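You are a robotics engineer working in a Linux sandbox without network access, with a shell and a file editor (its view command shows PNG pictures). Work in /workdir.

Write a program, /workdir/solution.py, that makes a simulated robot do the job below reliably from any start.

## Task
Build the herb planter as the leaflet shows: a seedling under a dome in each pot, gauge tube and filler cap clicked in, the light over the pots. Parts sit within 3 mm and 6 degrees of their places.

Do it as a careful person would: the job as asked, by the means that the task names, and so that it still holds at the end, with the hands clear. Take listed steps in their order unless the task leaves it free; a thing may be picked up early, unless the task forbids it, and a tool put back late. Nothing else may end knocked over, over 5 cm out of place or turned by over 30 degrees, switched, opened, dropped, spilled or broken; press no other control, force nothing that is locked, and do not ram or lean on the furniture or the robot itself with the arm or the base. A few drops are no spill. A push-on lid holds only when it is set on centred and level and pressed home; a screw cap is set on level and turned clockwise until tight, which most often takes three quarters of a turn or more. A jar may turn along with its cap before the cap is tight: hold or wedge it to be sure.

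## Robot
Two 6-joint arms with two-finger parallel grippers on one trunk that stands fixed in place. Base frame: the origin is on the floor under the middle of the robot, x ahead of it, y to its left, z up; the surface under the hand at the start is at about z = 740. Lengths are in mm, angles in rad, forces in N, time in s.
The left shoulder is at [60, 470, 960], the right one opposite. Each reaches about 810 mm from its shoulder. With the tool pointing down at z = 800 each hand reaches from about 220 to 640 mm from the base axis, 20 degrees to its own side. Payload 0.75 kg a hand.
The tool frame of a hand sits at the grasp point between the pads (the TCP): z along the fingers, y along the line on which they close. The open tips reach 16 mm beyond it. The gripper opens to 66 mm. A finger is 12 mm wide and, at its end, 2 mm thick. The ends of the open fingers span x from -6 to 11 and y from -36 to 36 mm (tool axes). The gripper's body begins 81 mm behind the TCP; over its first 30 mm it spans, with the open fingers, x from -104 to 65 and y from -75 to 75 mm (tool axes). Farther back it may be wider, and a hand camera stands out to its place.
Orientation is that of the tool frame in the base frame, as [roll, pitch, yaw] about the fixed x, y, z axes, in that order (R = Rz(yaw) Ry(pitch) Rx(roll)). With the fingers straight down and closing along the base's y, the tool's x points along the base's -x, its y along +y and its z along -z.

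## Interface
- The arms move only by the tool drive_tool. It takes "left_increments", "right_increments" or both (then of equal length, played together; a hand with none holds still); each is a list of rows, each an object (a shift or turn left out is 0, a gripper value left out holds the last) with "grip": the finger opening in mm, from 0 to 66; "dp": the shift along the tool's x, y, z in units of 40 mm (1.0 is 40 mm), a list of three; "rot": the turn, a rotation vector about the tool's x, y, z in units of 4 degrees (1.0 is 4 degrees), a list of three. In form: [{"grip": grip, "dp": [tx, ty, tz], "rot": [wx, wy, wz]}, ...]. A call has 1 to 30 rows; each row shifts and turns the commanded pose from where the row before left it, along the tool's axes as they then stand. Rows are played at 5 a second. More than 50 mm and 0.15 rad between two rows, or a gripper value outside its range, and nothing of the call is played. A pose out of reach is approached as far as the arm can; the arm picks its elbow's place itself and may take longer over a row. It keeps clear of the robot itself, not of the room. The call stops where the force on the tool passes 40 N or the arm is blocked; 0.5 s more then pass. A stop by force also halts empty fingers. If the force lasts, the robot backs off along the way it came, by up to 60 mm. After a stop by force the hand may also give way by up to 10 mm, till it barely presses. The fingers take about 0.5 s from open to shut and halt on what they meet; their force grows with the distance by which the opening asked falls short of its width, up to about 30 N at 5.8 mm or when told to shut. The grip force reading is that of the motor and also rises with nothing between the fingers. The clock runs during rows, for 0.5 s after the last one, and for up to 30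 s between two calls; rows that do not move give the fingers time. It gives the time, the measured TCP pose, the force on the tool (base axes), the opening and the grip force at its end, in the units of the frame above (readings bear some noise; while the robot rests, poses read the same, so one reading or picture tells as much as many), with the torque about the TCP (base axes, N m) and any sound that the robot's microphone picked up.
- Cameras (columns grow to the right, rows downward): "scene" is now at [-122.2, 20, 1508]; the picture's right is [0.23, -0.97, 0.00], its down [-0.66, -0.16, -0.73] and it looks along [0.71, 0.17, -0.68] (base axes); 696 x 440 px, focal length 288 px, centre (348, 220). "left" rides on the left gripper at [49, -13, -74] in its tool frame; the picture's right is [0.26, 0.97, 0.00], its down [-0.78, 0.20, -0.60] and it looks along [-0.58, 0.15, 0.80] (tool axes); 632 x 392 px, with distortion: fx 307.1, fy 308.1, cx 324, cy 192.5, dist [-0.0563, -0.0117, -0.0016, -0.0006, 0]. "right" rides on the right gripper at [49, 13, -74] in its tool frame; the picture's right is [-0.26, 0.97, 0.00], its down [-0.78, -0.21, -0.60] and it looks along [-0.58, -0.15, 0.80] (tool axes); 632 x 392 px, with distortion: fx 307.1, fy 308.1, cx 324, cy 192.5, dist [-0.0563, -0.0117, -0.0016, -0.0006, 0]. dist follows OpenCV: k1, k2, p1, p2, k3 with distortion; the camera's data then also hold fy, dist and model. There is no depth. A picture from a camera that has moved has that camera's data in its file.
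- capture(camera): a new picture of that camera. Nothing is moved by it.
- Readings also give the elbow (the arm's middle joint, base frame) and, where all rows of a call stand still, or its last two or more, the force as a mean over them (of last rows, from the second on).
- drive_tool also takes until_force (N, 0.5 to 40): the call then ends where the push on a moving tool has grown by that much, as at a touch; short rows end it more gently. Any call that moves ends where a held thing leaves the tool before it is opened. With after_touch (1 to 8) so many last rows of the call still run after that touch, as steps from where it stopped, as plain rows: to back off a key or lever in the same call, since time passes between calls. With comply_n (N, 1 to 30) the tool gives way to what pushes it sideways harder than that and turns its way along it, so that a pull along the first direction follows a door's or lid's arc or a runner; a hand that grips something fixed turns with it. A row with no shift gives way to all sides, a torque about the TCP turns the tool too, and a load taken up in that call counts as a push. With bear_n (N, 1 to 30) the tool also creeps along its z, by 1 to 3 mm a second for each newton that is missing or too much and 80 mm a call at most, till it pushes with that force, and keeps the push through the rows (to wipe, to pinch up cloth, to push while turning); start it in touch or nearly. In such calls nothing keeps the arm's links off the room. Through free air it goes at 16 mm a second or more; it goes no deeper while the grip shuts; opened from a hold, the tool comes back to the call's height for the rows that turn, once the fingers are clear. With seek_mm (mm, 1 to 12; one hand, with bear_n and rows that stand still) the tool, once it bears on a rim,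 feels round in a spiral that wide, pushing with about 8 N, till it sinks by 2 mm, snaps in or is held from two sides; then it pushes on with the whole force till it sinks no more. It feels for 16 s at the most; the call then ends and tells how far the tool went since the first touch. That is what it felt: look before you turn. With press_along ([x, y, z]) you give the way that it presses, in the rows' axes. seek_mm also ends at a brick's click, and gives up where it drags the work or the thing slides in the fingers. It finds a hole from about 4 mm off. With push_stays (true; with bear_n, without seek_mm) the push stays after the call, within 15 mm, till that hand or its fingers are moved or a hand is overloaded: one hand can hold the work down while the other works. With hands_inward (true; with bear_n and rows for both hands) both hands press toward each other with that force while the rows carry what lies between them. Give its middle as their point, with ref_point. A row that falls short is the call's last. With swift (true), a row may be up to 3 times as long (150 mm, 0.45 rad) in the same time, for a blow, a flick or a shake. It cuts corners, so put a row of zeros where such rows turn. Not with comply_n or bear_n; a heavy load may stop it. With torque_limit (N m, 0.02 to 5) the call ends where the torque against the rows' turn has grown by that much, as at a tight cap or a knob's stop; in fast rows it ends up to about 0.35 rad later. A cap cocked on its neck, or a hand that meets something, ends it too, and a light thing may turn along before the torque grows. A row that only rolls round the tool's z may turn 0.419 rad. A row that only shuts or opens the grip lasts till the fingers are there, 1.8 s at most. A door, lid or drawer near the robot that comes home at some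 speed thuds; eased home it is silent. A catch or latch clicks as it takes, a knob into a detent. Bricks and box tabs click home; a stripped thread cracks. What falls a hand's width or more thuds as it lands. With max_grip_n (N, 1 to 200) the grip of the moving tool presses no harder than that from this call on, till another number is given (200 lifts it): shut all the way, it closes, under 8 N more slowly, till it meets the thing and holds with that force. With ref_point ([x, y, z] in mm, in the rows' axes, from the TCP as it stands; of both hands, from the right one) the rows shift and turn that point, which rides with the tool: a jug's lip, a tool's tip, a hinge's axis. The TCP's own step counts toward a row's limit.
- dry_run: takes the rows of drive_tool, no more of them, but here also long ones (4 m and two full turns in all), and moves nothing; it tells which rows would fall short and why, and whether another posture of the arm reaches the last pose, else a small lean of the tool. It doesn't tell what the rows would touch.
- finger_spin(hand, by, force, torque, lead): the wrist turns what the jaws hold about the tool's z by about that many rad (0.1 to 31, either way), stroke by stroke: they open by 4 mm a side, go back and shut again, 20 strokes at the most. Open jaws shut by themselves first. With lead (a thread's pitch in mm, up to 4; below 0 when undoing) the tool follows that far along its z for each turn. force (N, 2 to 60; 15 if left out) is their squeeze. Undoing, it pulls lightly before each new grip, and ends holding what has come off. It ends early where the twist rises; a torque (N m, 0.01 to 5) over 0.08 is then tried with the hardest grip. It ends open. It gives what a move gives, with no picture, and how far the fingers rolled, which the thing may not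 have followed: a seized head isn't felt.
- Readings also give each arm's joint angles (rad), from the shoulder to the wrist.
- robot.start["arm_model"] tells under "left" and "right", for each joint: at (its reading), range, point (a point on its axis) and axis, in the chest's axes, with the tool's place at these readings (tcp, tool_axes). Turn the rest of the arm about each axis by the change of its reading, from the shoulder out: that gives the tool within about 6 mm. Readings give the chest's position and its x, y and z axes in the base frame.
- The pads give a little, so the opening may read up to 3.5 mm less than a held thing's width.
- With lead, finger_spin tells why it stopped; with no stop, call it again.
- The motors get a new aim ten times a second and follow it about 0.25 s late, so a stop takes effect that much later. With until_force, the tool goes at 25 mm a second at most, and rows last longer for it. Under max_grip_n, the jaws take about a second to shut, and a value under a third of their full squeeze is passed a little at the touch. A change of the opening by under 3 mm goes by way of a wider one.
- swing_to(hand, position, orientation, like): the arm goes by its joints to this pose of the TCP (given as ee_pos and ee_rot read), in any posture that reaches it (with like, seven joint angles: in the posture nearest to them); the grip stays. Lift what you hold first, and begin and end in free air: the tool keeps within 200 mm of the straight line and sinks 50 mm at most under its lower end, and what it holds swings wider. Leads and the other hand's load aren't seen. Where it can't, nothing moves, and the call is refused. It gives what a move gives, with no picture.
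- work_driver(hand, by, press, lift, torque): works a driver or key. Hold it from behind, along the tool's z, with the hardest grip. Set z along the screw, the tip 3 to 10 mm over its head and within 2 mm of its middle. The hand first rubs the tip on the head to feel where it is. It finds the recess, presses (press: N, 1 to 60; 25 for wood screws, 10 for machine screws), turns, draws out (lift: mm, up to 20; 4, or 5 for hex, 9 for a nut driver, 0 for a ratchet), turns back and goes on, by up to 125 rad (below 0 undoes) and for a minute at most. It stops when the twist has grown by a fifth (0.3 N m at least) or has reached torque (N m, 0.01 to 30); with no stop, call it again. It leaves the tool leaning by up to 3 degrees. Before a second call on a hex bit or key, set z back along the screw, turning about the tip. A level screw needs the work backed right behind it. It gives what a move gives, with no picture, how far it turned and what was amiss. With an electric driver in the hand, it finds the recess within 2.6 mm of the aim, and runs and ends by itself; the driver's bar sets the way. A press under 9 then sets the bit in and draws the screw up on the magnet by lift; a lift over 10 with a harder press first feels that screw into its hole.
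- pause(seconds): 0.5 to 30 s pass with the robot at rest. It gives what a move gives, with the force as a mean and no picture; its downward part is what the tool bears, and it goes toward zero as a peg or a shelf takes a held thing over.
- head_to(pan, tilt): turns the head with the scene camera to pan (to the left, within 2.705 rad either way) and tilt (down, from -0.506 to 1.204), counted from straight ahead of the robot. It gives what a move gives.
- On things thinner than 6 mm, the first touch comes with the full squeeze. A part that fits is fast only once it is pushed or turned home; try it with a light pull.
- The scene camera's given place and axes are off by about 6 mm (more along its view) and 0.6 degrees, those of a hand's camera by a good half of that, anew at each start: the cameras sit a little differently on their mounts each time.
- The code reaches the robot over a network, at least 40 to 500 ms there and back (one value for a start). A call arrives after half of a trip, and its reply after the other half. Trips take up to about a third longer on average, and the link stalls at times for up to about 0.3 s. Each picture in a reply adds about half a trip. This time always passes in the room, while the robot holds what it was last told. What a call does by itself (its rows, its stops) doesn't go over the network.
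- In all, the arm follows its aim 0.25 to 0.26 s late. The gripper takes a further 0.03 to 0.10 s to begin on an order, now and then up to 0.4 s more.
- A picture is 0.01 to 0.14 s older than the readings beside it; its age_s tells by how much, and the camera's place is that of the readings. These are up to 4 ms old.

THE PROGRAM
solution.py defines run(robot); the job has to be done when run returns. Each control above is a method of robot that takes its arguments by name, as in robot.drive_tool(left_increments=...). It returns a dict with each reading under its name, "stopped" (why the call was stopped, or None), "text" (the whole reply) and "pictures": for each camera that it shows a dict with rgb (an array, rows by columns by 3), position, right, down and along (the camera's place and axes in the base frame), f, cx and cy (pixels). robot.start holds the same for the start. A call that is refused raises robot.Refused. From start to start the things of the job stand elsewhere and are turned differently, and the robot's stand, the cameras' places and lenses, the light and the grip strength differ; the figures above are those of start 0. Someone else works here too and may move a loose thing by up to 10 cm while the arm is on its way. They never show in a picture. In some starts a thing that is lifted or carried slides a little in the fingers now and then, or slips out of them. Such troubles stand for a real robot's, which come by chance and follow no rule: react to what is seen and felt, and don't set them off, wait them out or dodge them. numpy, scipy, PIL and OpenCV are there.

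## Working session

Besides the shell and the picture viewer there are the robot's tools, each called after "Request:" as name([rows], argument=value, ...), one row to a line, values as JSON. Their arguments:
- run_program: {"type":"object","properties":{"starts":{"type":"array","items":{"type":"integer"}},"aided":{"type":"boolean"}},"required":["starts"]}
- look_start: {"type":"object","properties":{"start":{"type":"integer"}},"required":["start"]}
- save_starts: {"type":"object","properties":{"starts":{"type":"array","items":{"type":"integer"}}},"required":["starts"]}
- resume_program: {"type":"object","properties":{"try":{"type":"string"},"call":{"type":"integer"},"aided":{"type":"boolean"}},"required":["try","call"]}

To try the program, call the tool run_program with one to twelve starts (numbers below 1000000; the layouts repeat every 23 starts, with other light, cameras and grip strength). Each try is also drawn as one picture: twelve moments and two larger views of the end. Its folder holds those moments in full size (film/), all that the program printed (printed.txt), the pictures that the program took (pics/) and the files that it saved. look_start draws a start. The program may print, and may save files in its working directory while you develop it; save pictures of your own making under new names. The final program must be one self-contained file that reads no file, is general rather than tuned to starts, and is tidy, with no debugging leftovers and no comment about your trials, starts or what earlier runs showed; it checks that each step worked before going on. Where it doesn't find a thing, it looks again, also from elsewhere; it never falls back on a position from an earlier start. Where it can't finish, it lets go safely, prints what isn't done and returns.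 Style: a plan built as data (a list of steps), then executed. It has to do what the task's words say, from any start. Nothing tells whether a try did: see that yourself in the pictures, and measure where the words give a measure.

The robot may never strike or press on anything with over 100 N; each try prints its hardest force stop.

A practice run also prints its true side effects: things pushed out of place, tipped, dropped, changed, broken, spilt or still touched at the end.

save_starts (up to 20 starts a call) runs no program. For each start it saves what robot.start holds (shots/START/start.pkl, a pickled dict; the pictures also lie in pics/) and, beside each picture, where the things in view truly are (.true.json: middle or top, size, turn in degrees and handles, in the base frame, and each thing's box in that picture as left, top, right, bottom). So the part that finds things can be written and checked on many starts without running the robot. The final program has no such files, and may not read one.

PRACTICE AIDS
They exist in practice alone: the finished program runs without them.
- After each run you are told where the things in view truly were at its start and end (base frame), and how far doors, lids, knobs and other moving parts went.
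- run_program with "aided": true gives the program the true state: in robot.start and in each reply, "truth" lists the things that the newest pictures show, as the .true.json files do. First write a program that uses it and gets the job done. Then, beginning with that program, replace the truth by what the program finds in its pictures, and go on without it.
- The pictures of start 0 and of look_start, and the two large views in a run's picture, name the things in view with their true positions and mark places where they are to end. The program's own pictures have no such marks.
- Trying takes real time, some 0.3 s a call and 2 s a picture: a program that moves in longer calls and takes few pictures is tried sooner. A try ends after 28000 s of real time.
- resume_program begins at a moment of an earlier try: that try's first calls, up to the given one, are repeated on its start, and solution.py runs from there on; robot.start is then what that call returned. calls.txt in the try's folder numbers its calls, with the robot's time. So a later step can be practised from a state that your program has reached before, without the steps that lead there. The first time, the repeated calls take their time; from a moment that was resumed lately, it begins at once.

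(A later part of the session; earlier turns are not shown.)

View /tmp/a.png

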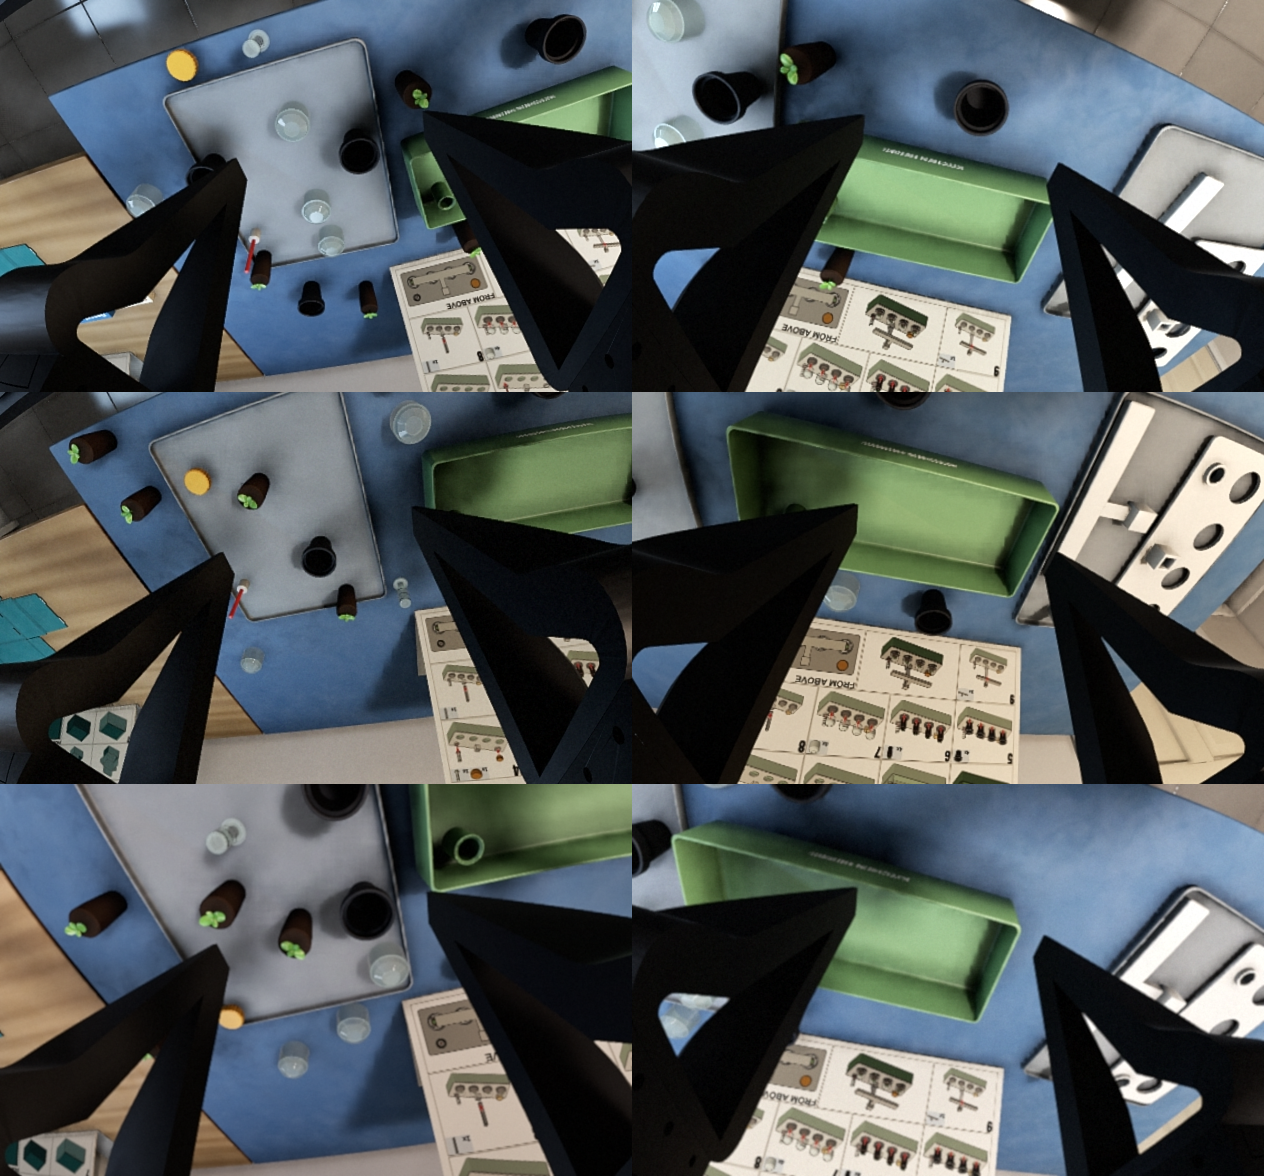

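```bash
cd /workdir; mkdir -p dev; cat > dev/mosaic.py <<'E'
import cv2,numpy as np,pickle,sys
def crop(s):
    d=pickle.load(open(f'/workdir/shots/{s}/start.pkl','rb'))
    p=d['pictures']['scene']
    # top-down warp on z=750
    xs=np.arange(900,150,-2.0); ys=np.arange(800,-700,-2.0)
    X,Y=np.meshgrid(xs,ys,indexing='ij')
    P=np.stack([X,Y,np.full_like(X,750)],-1)-p['position']
    z=P@p['along']; u=P@p['right']/z*p['f']+p['cx']; v=P@p['down']/z*p['f']+p['cy']
    im=cv2.remap(p['rgb'][...,::-1].copy(),u.astype('f4'),v.astype('f4'),cv2.INTER_CUBIC)
    im=(255*(im/255.)**0.7).astype('u1')
    cv2.putText(im,str(s),(5,25),0,0.9,(0,255,255),2)
    return im
ss=[int(a) for a in sys.argv[2:]]
ims=[crop(s) for s in ss]
if len(ims)%2: ims.append(ims[0]*0)
cv2.imwrite(sys.argv[1],np.vstack([np.hstack(ims[i:i+2]) for i in range(0,len(ims),2)]))
E
python3 dev/mosaic.py /tmp/a.png 7 9 11 14 15 16 19 20
```

```text
(no output)
```

View /tmp/a.png

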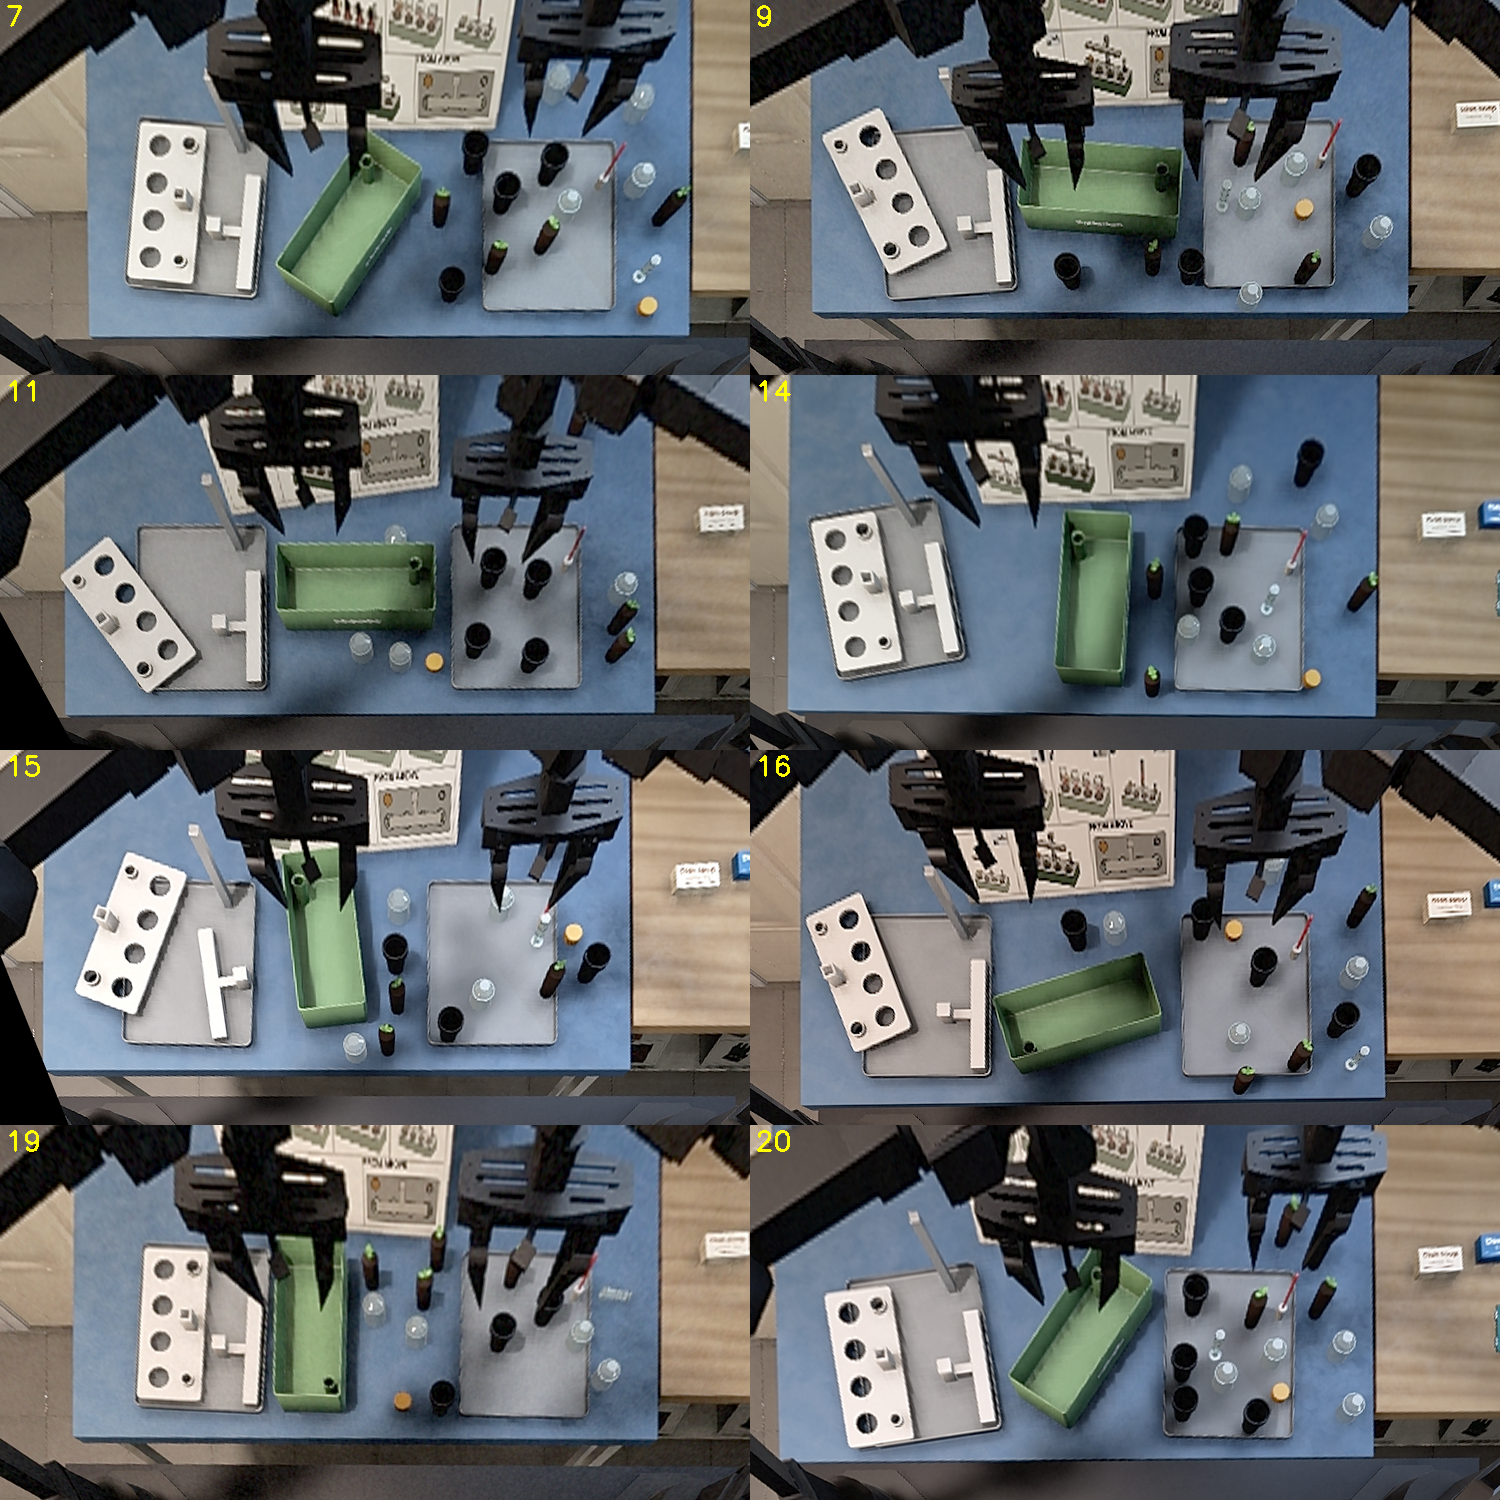

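```bash
cd /workdir; python3 dev/mosaic.py /tmp/a.png 0 1 2 3 4 5 6 8;  python3 dev/mosaic.py /tmp/b.png 10 12 13 17 18 21 22
```

```text
(no output)
```

View /tmp/a.png

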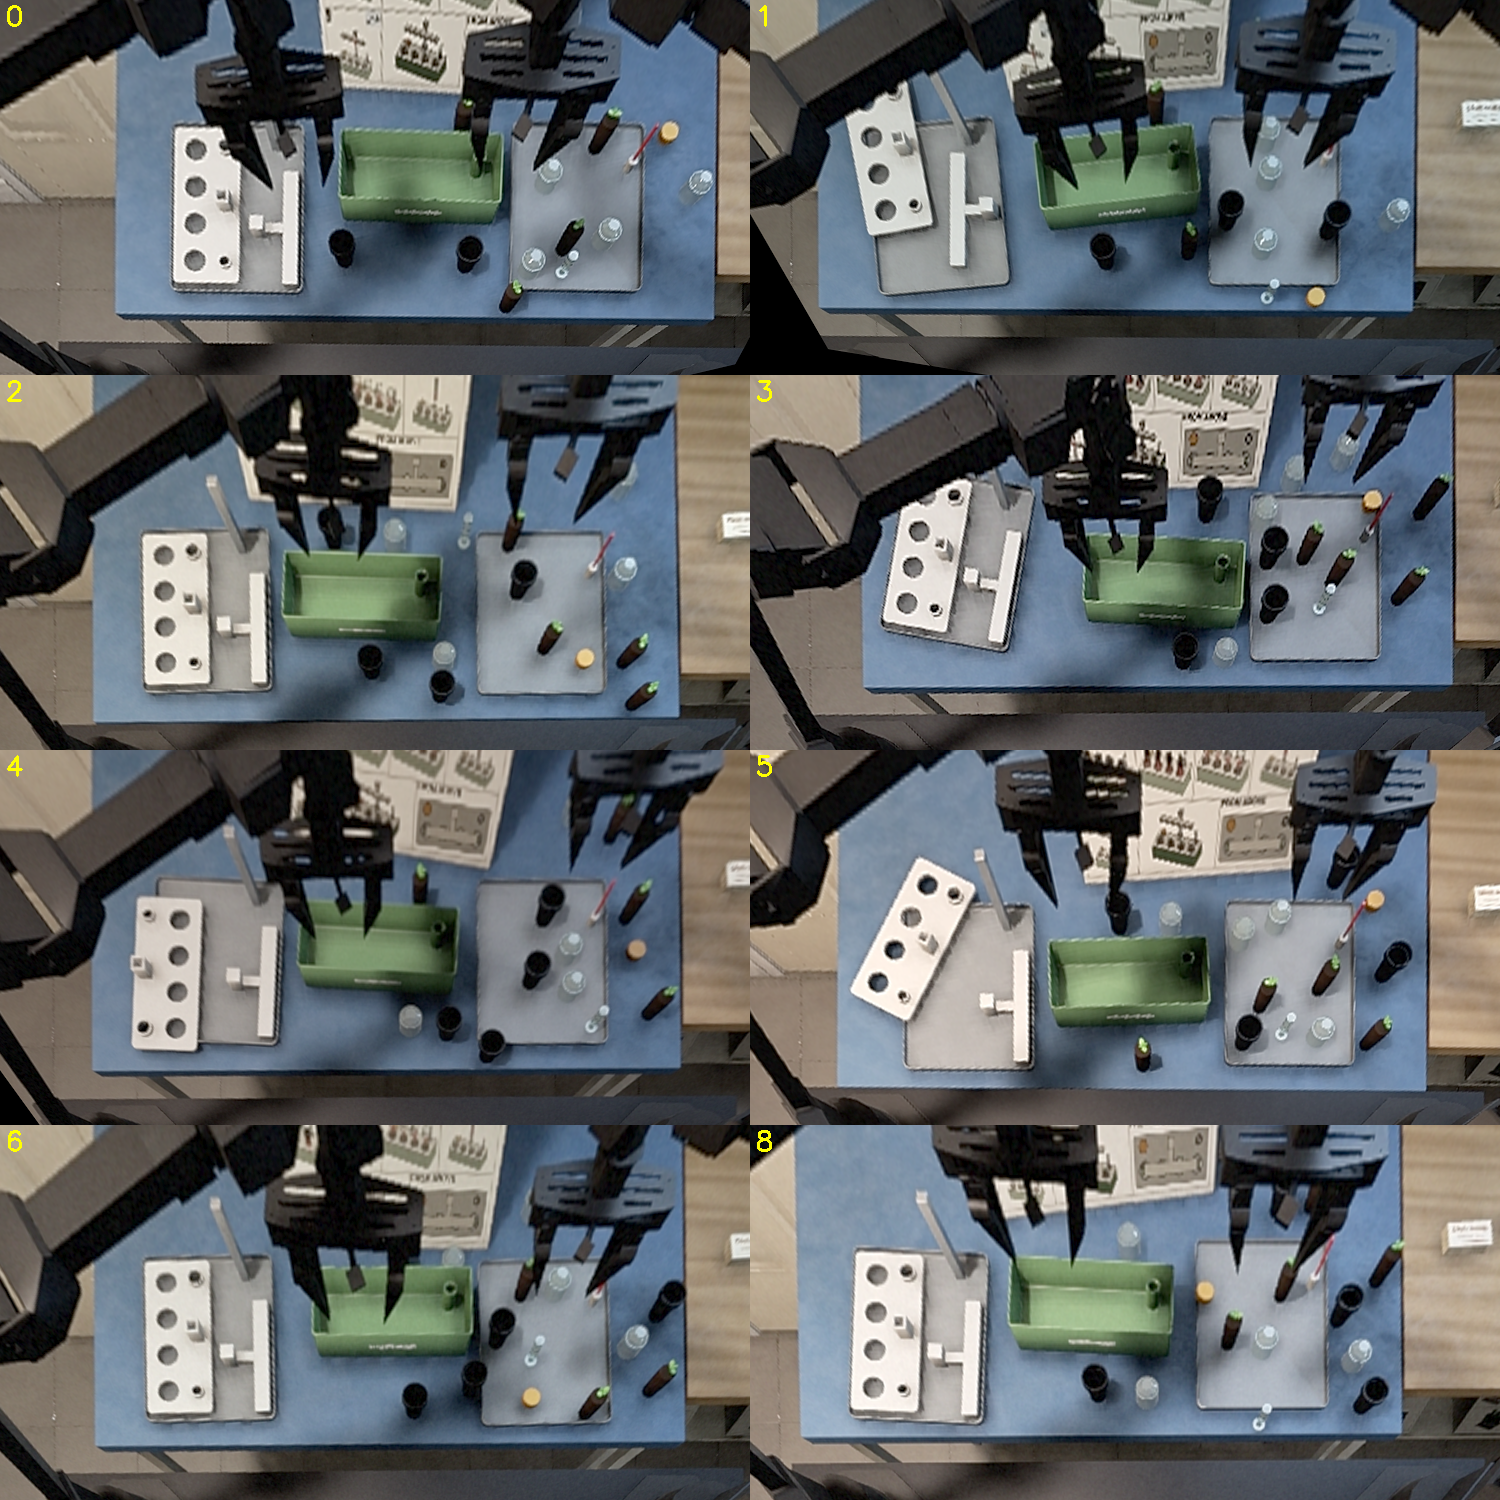

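View /tmp/b.png

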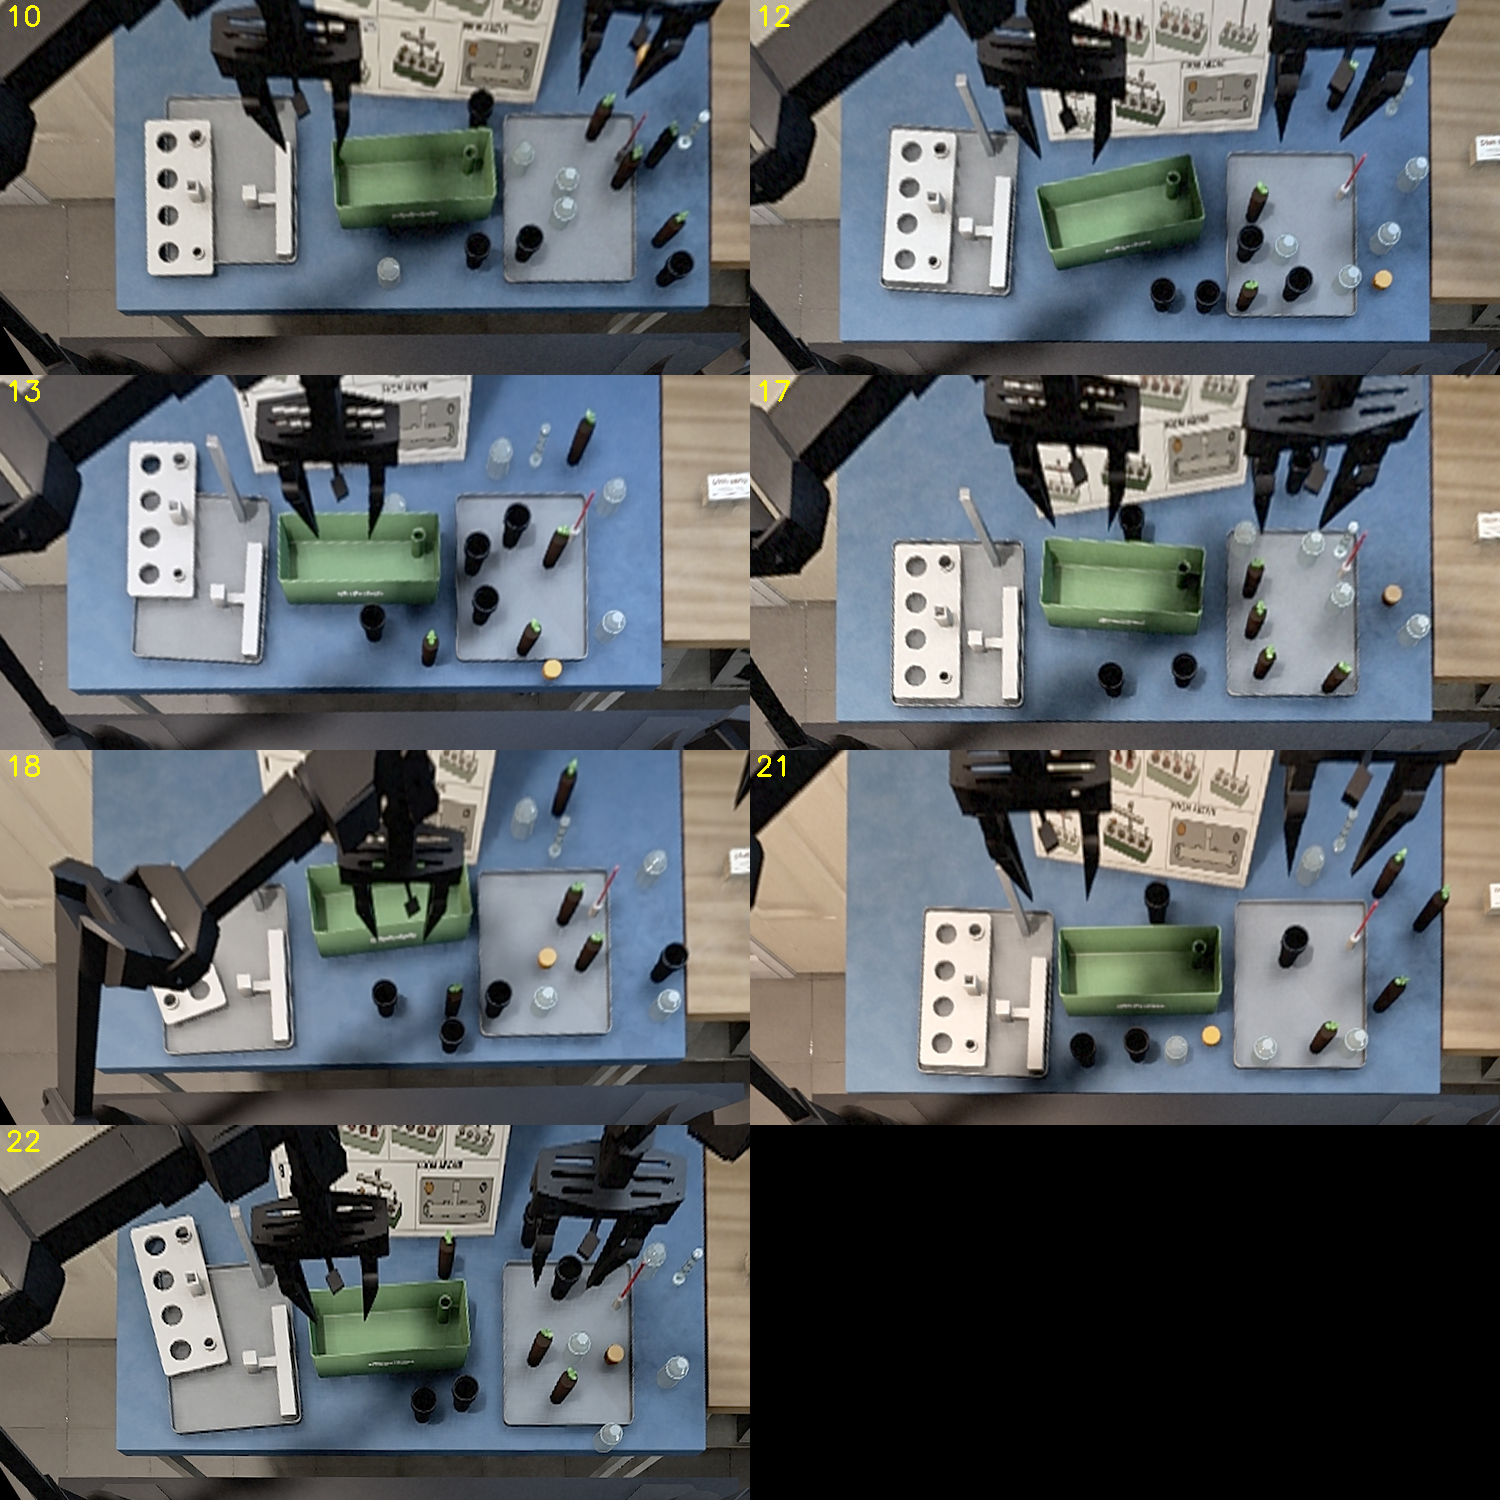

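```bash
cd /workdir; cat > solution.py <<'E'
import numpy as np, pickle, os, sys, time
from scipy.spatial.transform import Rotation as Rot
LOG=[]
def Rz(a): return Rot.from_euler('z',a,degrees=True).as_matrix()
def Ry(a): return Rot.from_euler('y',a,degrees=True).as_matrix()
DOWN=np.diag([-1.,1,-1])
class Arm:
    def __init__(s,robot,side):
        s.r=robot; s.side=side; s.read(robot.start); s.cp=s.p.copy(); s.cR=s.R.copy()
    def read(s,d):
        s.p=np.array(d[s.side+'_ee_pos']); s.R=Rot.from_euler('xyz',d[s.side+'_ee_rot']).as_matrix(); s.d=d
    def rows(s,p,R,step=35,rstep=0.13):
        dp=p-s.cp; rv=Rot.from_matrix(s.cR.T@R).as_rotvec()
        n=max(1,int(np.ceil(max(np.linalg.norm(dp)/step,np.linalg.norm(rv)/rstep))))
        rows=[]; Rc=s.cR.copy()
        for i in range(n):
            rows.append({'dp':list(map(float,Rc.T@dp/n/40)),'rot':list(map(float,np.degrees(rv/n)/4))})
            Rc=Rc@Rot.from_rotvec(rv/n).as_matrix()
        return rows
    def go(s,p,R,grip=None,**kw):
        p=np.array(p,float)
        rows=s.rows(p,R)
        if grip is not None: rows[0]['grip']=grip
        for i in range(0,len(rows),30):
            d=s.r.drive_tool(**{s.side+'_increments':rows[i:i+30]},**kw)
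        s.cp=p; s.cR=R; s.read(d)
        print(s.side,'cmd',p,'err',np.round(s.p-p,1),np.round(np.degrees(Rot.from_matrix(s.R@R.T).as_rotvec()),2),d['stopped'],d['clock'],list(d['pictures']), d[s.side+'_contact_force'])
        return d
def run(robot):
    print(os.getcwd(),sys.version,os.cpu_count(),[a for a in dir(robot) if a[0]!='_'])
    L=Arm(robot,'left'); R=Arm(robot,'right')
    def cap(c,tag):
        t=time.time(); d=robot.capture(camera=c); LOG.append((tag,c,d)); print('cap',tag,time.time()-t,d['clock']); return d
    d=L.go([250,450,1050],DOWN); print(d['text'])
    for i in range(3): L.go([250,450,1050],DOWN)
    R.go([250,-450,1050],DOWN)
    d=cap('scene','scene'); print(d['text']); print(d.get('truth'))
    print(robot.head_to(pan=0.0,tilt=0.9)['text'])
    cap('scene','scene2')
    for z in (960,900):
      for y in (-110,-20,70):
        R.go([560,y,z+30],Rz(10)@Ry(-50)@DOWN)
        cap('right','leaf')
    R.go([450,-100,1000],DOWN)
    pickle.dump(LOG,open('log.pkl','wb'))
E
```

```text
(no output)
```

Request:
run_program(starts=[0], aided=true)

```text
start 0: the program crashed; ended at 8 s after 6 calls; force stops 0; side effects: none; picture: runs/004_start0/film.png
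truly, at the start (base frame, mm): planter trough middle [522.0, -31.0, 770.0], turned -91.0 degrees; planter deck middle [480.0, 384.0, 763.0], turned 180.0 degrees; seedling pot middle [376.0, -125.0, 766.0], turned -120.0 degrees; basil seedling middle [608.0, -379.0, 780.0], turned -98.0 degrees; seedling dome middle [538.0, -281.0, 765.0], turned -110.0 degrees; seedling pot middle [752.0, -350.0, 766.0], turned -96.0 degrees; basil seedling middle [295.0, -207.0, 776.0], turned -163.0 degrees; seedling dome middle [522.0, -570.0, 761.0], turned 11.0 degrees; seedling pot middle [385.0, 115.0, 766.0], turned 65.0 degrees; basil seedling middle [407.0, -316.0, 780.0], turned 133.0 degrees; seedling dome middle [368.0, -250.0, 765.0], turned -9.0 degrees; seedling pot middle [618.0, -304.0, 770.0], turned 21.0 degrees; basil seedling middle [633.0, -111.0, 776.0], turned -130.0 degrees; seedling dome middle [426.0, -395.0, 765.0], turned -2.0 degrees; level float middle [568.0, -444.0, 788.0], turned -91.0 degrees; light post middle [604.0, 250.0, 809.0], turned -90.0 degrees
truly, at the end (base frame, mm): planter trough middle [522.0, -31.0, 770.0], turned -91.0 degrees; planter deck middle [480.0, 384.0, 763.0], turned 180.0 degrees; seedling pot middle [376.0, -125.0, 766.0], turned -120.0 degrees; basil seedling middle [608.0, -379.0, 780.0], turned -98.0 degrees; seedling dome middle [538.0, -281.0, 765.0], turned -110.0 degrees; seedling pot middle [752.0, -350.0, 766.0], turned -96.0 degrees; basil seedling middle [295.0, -207.0, 776.0], turned -163.0 degrees; seedling dome middle [522.0, -570.0, 761.0], turned 11.0 degrees; seedling pot middle [385.0, 115.0, 766.0], turned 65.0 degrees; basil seedling middle [407.0, -316.0, 780.0], turned 133.0 degrees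; seedling dome middle [368.0, -250.0, 765.0], turned -9.0 degrees; seedling pot middle [618.0, -304.0, 770.0], turned 21.0 degrees; basil seedling middle [633.0, -111.0, 776.0], turned -130.0 degrees; seedling dome middle [426.0, -395.0, 765.0], turned -2.0 degrees; level float middle [568.0, -444.0, 788.0], turned -91.0 degrees; light post middle [604.0, 250.0, 809.0], turned -90.0 degrees
/workdir/runs/004_start0 3.13.15 (main, Aug  5 2026, 12:25:43) [GCC 15.3.0] 2 ['Refused', 'start']
left cmd [ 250.  450. 1050.] err [ 4.4 -0.7  0.5] [-0.61 -0.29  0.09] None 2.4 [] [5.0, 0.1, 2.0]
clock: 2.4
left_ee_pos: [254.4, 449.3, 1050.5]
left_ee_rot: [-3.131, 0.005, -3.14]
left_contact_force: [5.0, 0.1, 2.0]
left_wrist_torque: [0.05, -0.16, 0.03]
left_finger_gap: 66.1
left_grip_force: 0.1
left_joint angles: [0.096, -0.548, 0.0, 2.108, 0.009, 1.576, 0.098]
left_elbow: [-45.0, 480.1, 1247.0]
right_ee_pos: [328.8, -127.7, 1033.2]
right_ee_rot: [-3.129, -0.007, -3.136]
right_contact_force: [-1.4, -1.6, -0.1]
right_wrist_torque: [0.09, 0.0, 0.03]
right_finger_gap: 66.1
right_grip_force: 0.0
right_joint angles: [0.906, 0.272, 0.0, 1.299, -0.002, 1.587, 0.901]
right_elbow: [145.0, -360.9, 1233.2]
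left joints allow a turn about the tool's z of: [3.142, -2.967]
chest position: [0.1, 0.2, 960.0]
chest axes: [[1.0, 0.0, 0.0], [0.0, 1.0, 0.0], [0.0, 0.0, 1.0]]
head pan, tilt: [0.23, 0.75]
left cmd [ 250.  450. 1050.] err [ 3.9 -0.6  0.2] [-0.61 -0.17  0.09] None 3.2 [] [4.6, -0.8, 2.1]
left cmd [ 250.  450. 1050.] err [ 3.8 -0.5 -0.1] [-0.61 -0.17  0.09] None 4.0 [] [4.1, 0.4, 1.1]
left cmd [ 250.  450. 1050.] err [ 3.6 -0.5 -0.2] [-0.61 -0.12  0.09] None 5.1 [] [3.7, -1.0, 2.0]
right cmd [ 250. -450. 1050.] err [0.1 0.1 1.2] [ 0.78 -0.29  0.03] None 7.7 [] [4.9, -0.8, 2.2]
Traceback (most recent call last):
  File "solution.py", line 37, in run
    d=cap('scene','scene'); print(d['text']); print(d.get('truth'))
  File "solution.py", line 33, in cap
    t=time.time(); d=robot.capture(camera=c); LOG.append((tag,c,d)); print('cap',tag,time.time()-t,d['clock']); return d
                                                                                                   ~^^^^^^^^^
KeyError: 'clock'
```

```bash
cd /workdir; sed -i "s/time.time()-t,d\['clock'\])/time.time()-t,list(d))/" solution.py
```

```text
(no output)
```

Request:
run_program(starts=[0], aided=true)

```text
start 0: the program ran to its end; ended at 23 s after 21 calls; force stops 0; side effects: none; picture: runs/005_start0/film.png
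truly, at the start (base frame, mm): planter trough middle [522.0, -31.0, 770.0], turned -91.0 degrees; planter deck middle [480.0, 384.0, 763.0], turned 180.0 degrees; seedling pot middle [376.0, -125.0, 766.0], turned -120.0 degrees; basil seedling middle [608.0, -379.0, 780.0], turned -98.0 degrees; seedling dome middle [538.0, -281.0, 765.0], turned -110.0 degrees; seedling pot middle [752.0, -350.0, 766.0], turned -96.0 degrees; basil seedling middle [295.0, -207.0, 776.0], turned -163.0 degrees; seedling dome middle [522.0, -570.0, 761.0], turned 11.0 degrees; seedling pot middle [385.0, 115.0, 766.0], turned 65.0 degrees; basil seedling middle [407.0, -316.0, 780.0], turned 133.0 degrees; seedling dome middle [368.0, -250.0, 765.0], turned -9.0 degrees; seedling pot middle [618.0, -304.0, 770.0], turned 21.0 degrees; basil seedling middle [633.0, -111.0, 776.0], turned -130.0 degrees; seedling dome middle [426.0, -395.0, 765.0], turned -2.0 degrees; level float middle [568.0, -444.0, 788.0], turned -91.0 degrees; light post middle [604.0, 250.0, 809.0], turned -90.0 degrees
truly, at the end (base frame, mm): planter trough middle [522.0, -31.0, 770.0], turned -91.0 degrees; planter deck middle [480.0, 384.0, 763.0], turned 180.0 degrees; seedling pot middle [376.0, -125.0, 766.0], turned -120.0 degrees; basil seedling middle [608.0, -379.0, 780.0], turned -98.0 degrees; seedling dome middle [538.0, -281.0, 765.0], turned -110.0 degrees; seedling pot middle [752.0, -350.0, 766.0], turned -96.0 degrees; basil seedling middle [295.0, -207.0, 776.0], turned -163.0 degrees; seedling dome middle [522.0, -570.0, 761.0], turned 11.0 degrees; seedling pot middle [385.0, 115.0, 766.0], turned 65.0 degrees; basil seedling middle [407.0, -316.0, 780.0], turned 133.0 degrees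; seedling dome middle [368.0, -250.0, 765.0], turned -9.0 degrees; seedling pot middle [618.0, -304.0, 770.0], turned 21.0 degrees; basil seedling middle [633.0, -111.0, 776.0], turned -130.0 degrees; seedling dome middle [426.0, -395.0, 765.0], turned -2.0 degrees; level float middle [568.0, -444.0, 788.0], turned -91.0 degrees; light post middle [604.0, 250.0, 809.0], turned -90.0 degrees
.0, 32.0, 71.0], 'yaw': -130.0, 'tilt': 0, 'foot_top_z': [740.0, 811.0]}, {'name': 'seedling dome', 'centre': [426.0, -395.0, 765.0], 'size': [42.0, 42.0, 43.0], 'yaw': -2.0, 'tilt': 0, 'foot_top_z': [744.0, 787.0]}, {'name': 'level float', 'centre': [568.0, -444.0, 788.0], 'size': [18.0, 18.0, 88.0], 'yaw': -91.0, 'tilt': 0, 'foot_top_z': [744.0, 832.0]}, {'name': 'light post', 'centre': [604.0, 250.0, 809.0], 'size': [16.0, 16.0, 130.0], 'yaw': -90.0, 'tilt': 0, 'foot_top_z': [744.0, 874.0]}]
clock: 9.2
left_ee_pos: [253.1, 449.7, 1049.5]
left_ee_rot: [-3.129, 0.005, 3.142]
left_contact_force: [3.1, -1.3, 1.5]
left_wrist_torque: [0.03, -0.14, 0.0]
left_finger_gap: 66.1
left_grip_force: 0.1
left_joint angles: [0.093, -0.553, 0.0, 2.115, 0.012, 1.574, 0.093]
left_elbow: [-46.0, 480.1, 1247.0]
right_ee_pos: [249.4, -449.7, 1050.7]
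right_ee_rot: [3.133, 0.002, 3.138]
right_contact_force: [4.2, 0.2, 2.5]
right_wrist_torque: [-0.06, -0.18, 0.02]
right_finger_gap: 66.1
right_grip_force: 0.0
right_joint angles: [0.098, -0.564, 0.0, 2.117, 0.009, 1.587, 0.099]
right_elbow: [-49.1, -481.2, 1245.0]
chest position: [0.1, 0.2, 960.0]
chest axes: [[1.0, 0.0, 0.0], [0.0, 1.0, 0.0], [0.0, 0.0, 1.0]]
head pan, tilt: [0.002, 0.901]
cap scene2 1.2401149272918701 ['stopped', 'text', 'taken', 'truth', 'pictures']
right cmd [ 560. -110.  990.] err [-3.  -3.3  0.8] [-0.12  0.6  -0.19] None 12.8 [] [-4.4, -5.4, 0.3]
cap leaf 1.373701810836792 ['stopped', 'text', 'taken', 'truth', 'pictures']
right cmd [560. -20. 990.] err [-2.3 -2.5 -0.7] [-0.17  0.18  0.13] None 14.2 [] [-6.3, -7.8, -1.9]
cap leaf 1.0418260097503662 ['stopped', 'text', 'taken', 'truth', 'pictures']
right cmd [560.  70. 990.] err [ -0.9 -43.2   1.9] [ 0.18 -0.28  0.28] None 15.5 [] [-2.7, -4.0, 0.4]
cap leaf 1.1810288429260254 ['stopped', 'text', 'taken', 'truth', 'pictures']
right cmd [ 560. -110.  930.] err [ -0.8 -44.4 -12.5] [-0.57  0.98 -0.46] None 17.7 [] [6.8, 5.0, -2.4]
cap leaf 1.1819560527801514 ['stopped', 'text', 'taken', 'truth', 'pictures']
right cmd [560. -20. 930.] err [ -3.2 -44.6   0.7] [-0.07  0.08  0.22] None 19.1 [] [-5.7, -6.1, 0.6]
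cap leaf 1.1723570823669434 ['stopped', 'text', 'taken', 'truth', 'pictures']
right cmd [560.  70. 930.] err [  0.8 -41.6   0.5] [-0.33  0.04  0.26] None 20.5 [] [-7.7, -11.1, 0.2]
cap leaf 1.5123569965362549 ['stopped', 'text', 'taken', 'truth', 'pictures']
right cmd [ 450. -100. 1000.] err [  1.  -43.1 -10.4] [-0.61  0.8  -0.02] None 22.7 [] [4.7, 3.5, -0.6]
```

```bash
cd /workdir/runs/005_start0; ls . pics film; cat calls.txt | cut -c1-300; python3 -c "
import pickle,cv2,numpy as np
L=pickle.load(open('log.pkl','rb'))
print(L[0][2]['text'][:600], L[0][2]['taken'])
ims=[d['pictures'][c]['rgb'][::-1,::-1,::-1] for t,c,d in L if t=='leaf']
cv2.imwrite('/tmp/a.png',np.vstack([np.hstack(ims[i:i+2]) for i in (0,2,4)]))
cv2.imwrite('/tmp/b.png',cv2.resize(L[1][2]['pictures']['scene']['rgb'][...,::-1],None,fx=2,fy=2,interpolation=cv2.INTER_CUBIC))
"
```

```text
.:
calls.txt
film
film.png
log.pkl
pics
printed.txt
solution.py

film:
00_0s.png
01_5s.png
02_5s.png
03_8s.png
04_8s.png
05_9s.png
06_9s.png
07_14s.png
08_14s.png
09_21s.png
10_21s.png
11_23s.png

pics:
000_left.json
000_left.png
000_right.json
000_right.png
000_scene.json
000_scene.png
007_scene.json
007_scene.png
009_scene.json
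009_scene.png
011_right.json
011_right.png
013_right.json
013_right.png
016_right.json
016_right.png
018_right.json
018_right.png
020_right.json
020_right.png
023_right.json
023_right.png
1 2.4 s drive_tool
2 3.2 s drive_tool
3 4.0 s drive_tool
4 5.1 s drive_tool
5 7.7 s drive_tool
6 7.8 s capture
7 9.2 s head_to
8 9.3 s capture
9 12.8 s drive_tool
10 12.9 s capture
11 14.2 s drive_tool
12 14.4 s capture
13 15.5 s drive_tool
14 15.6 s capture
15 17.7 s drive_tool
16 17.8 s capture
17 19.1 s drive_tool
18 19.2 s capture
19 20.5 s drive_tool
20 20.6 s capture
21 22.7 s drive_tool
taken 
```

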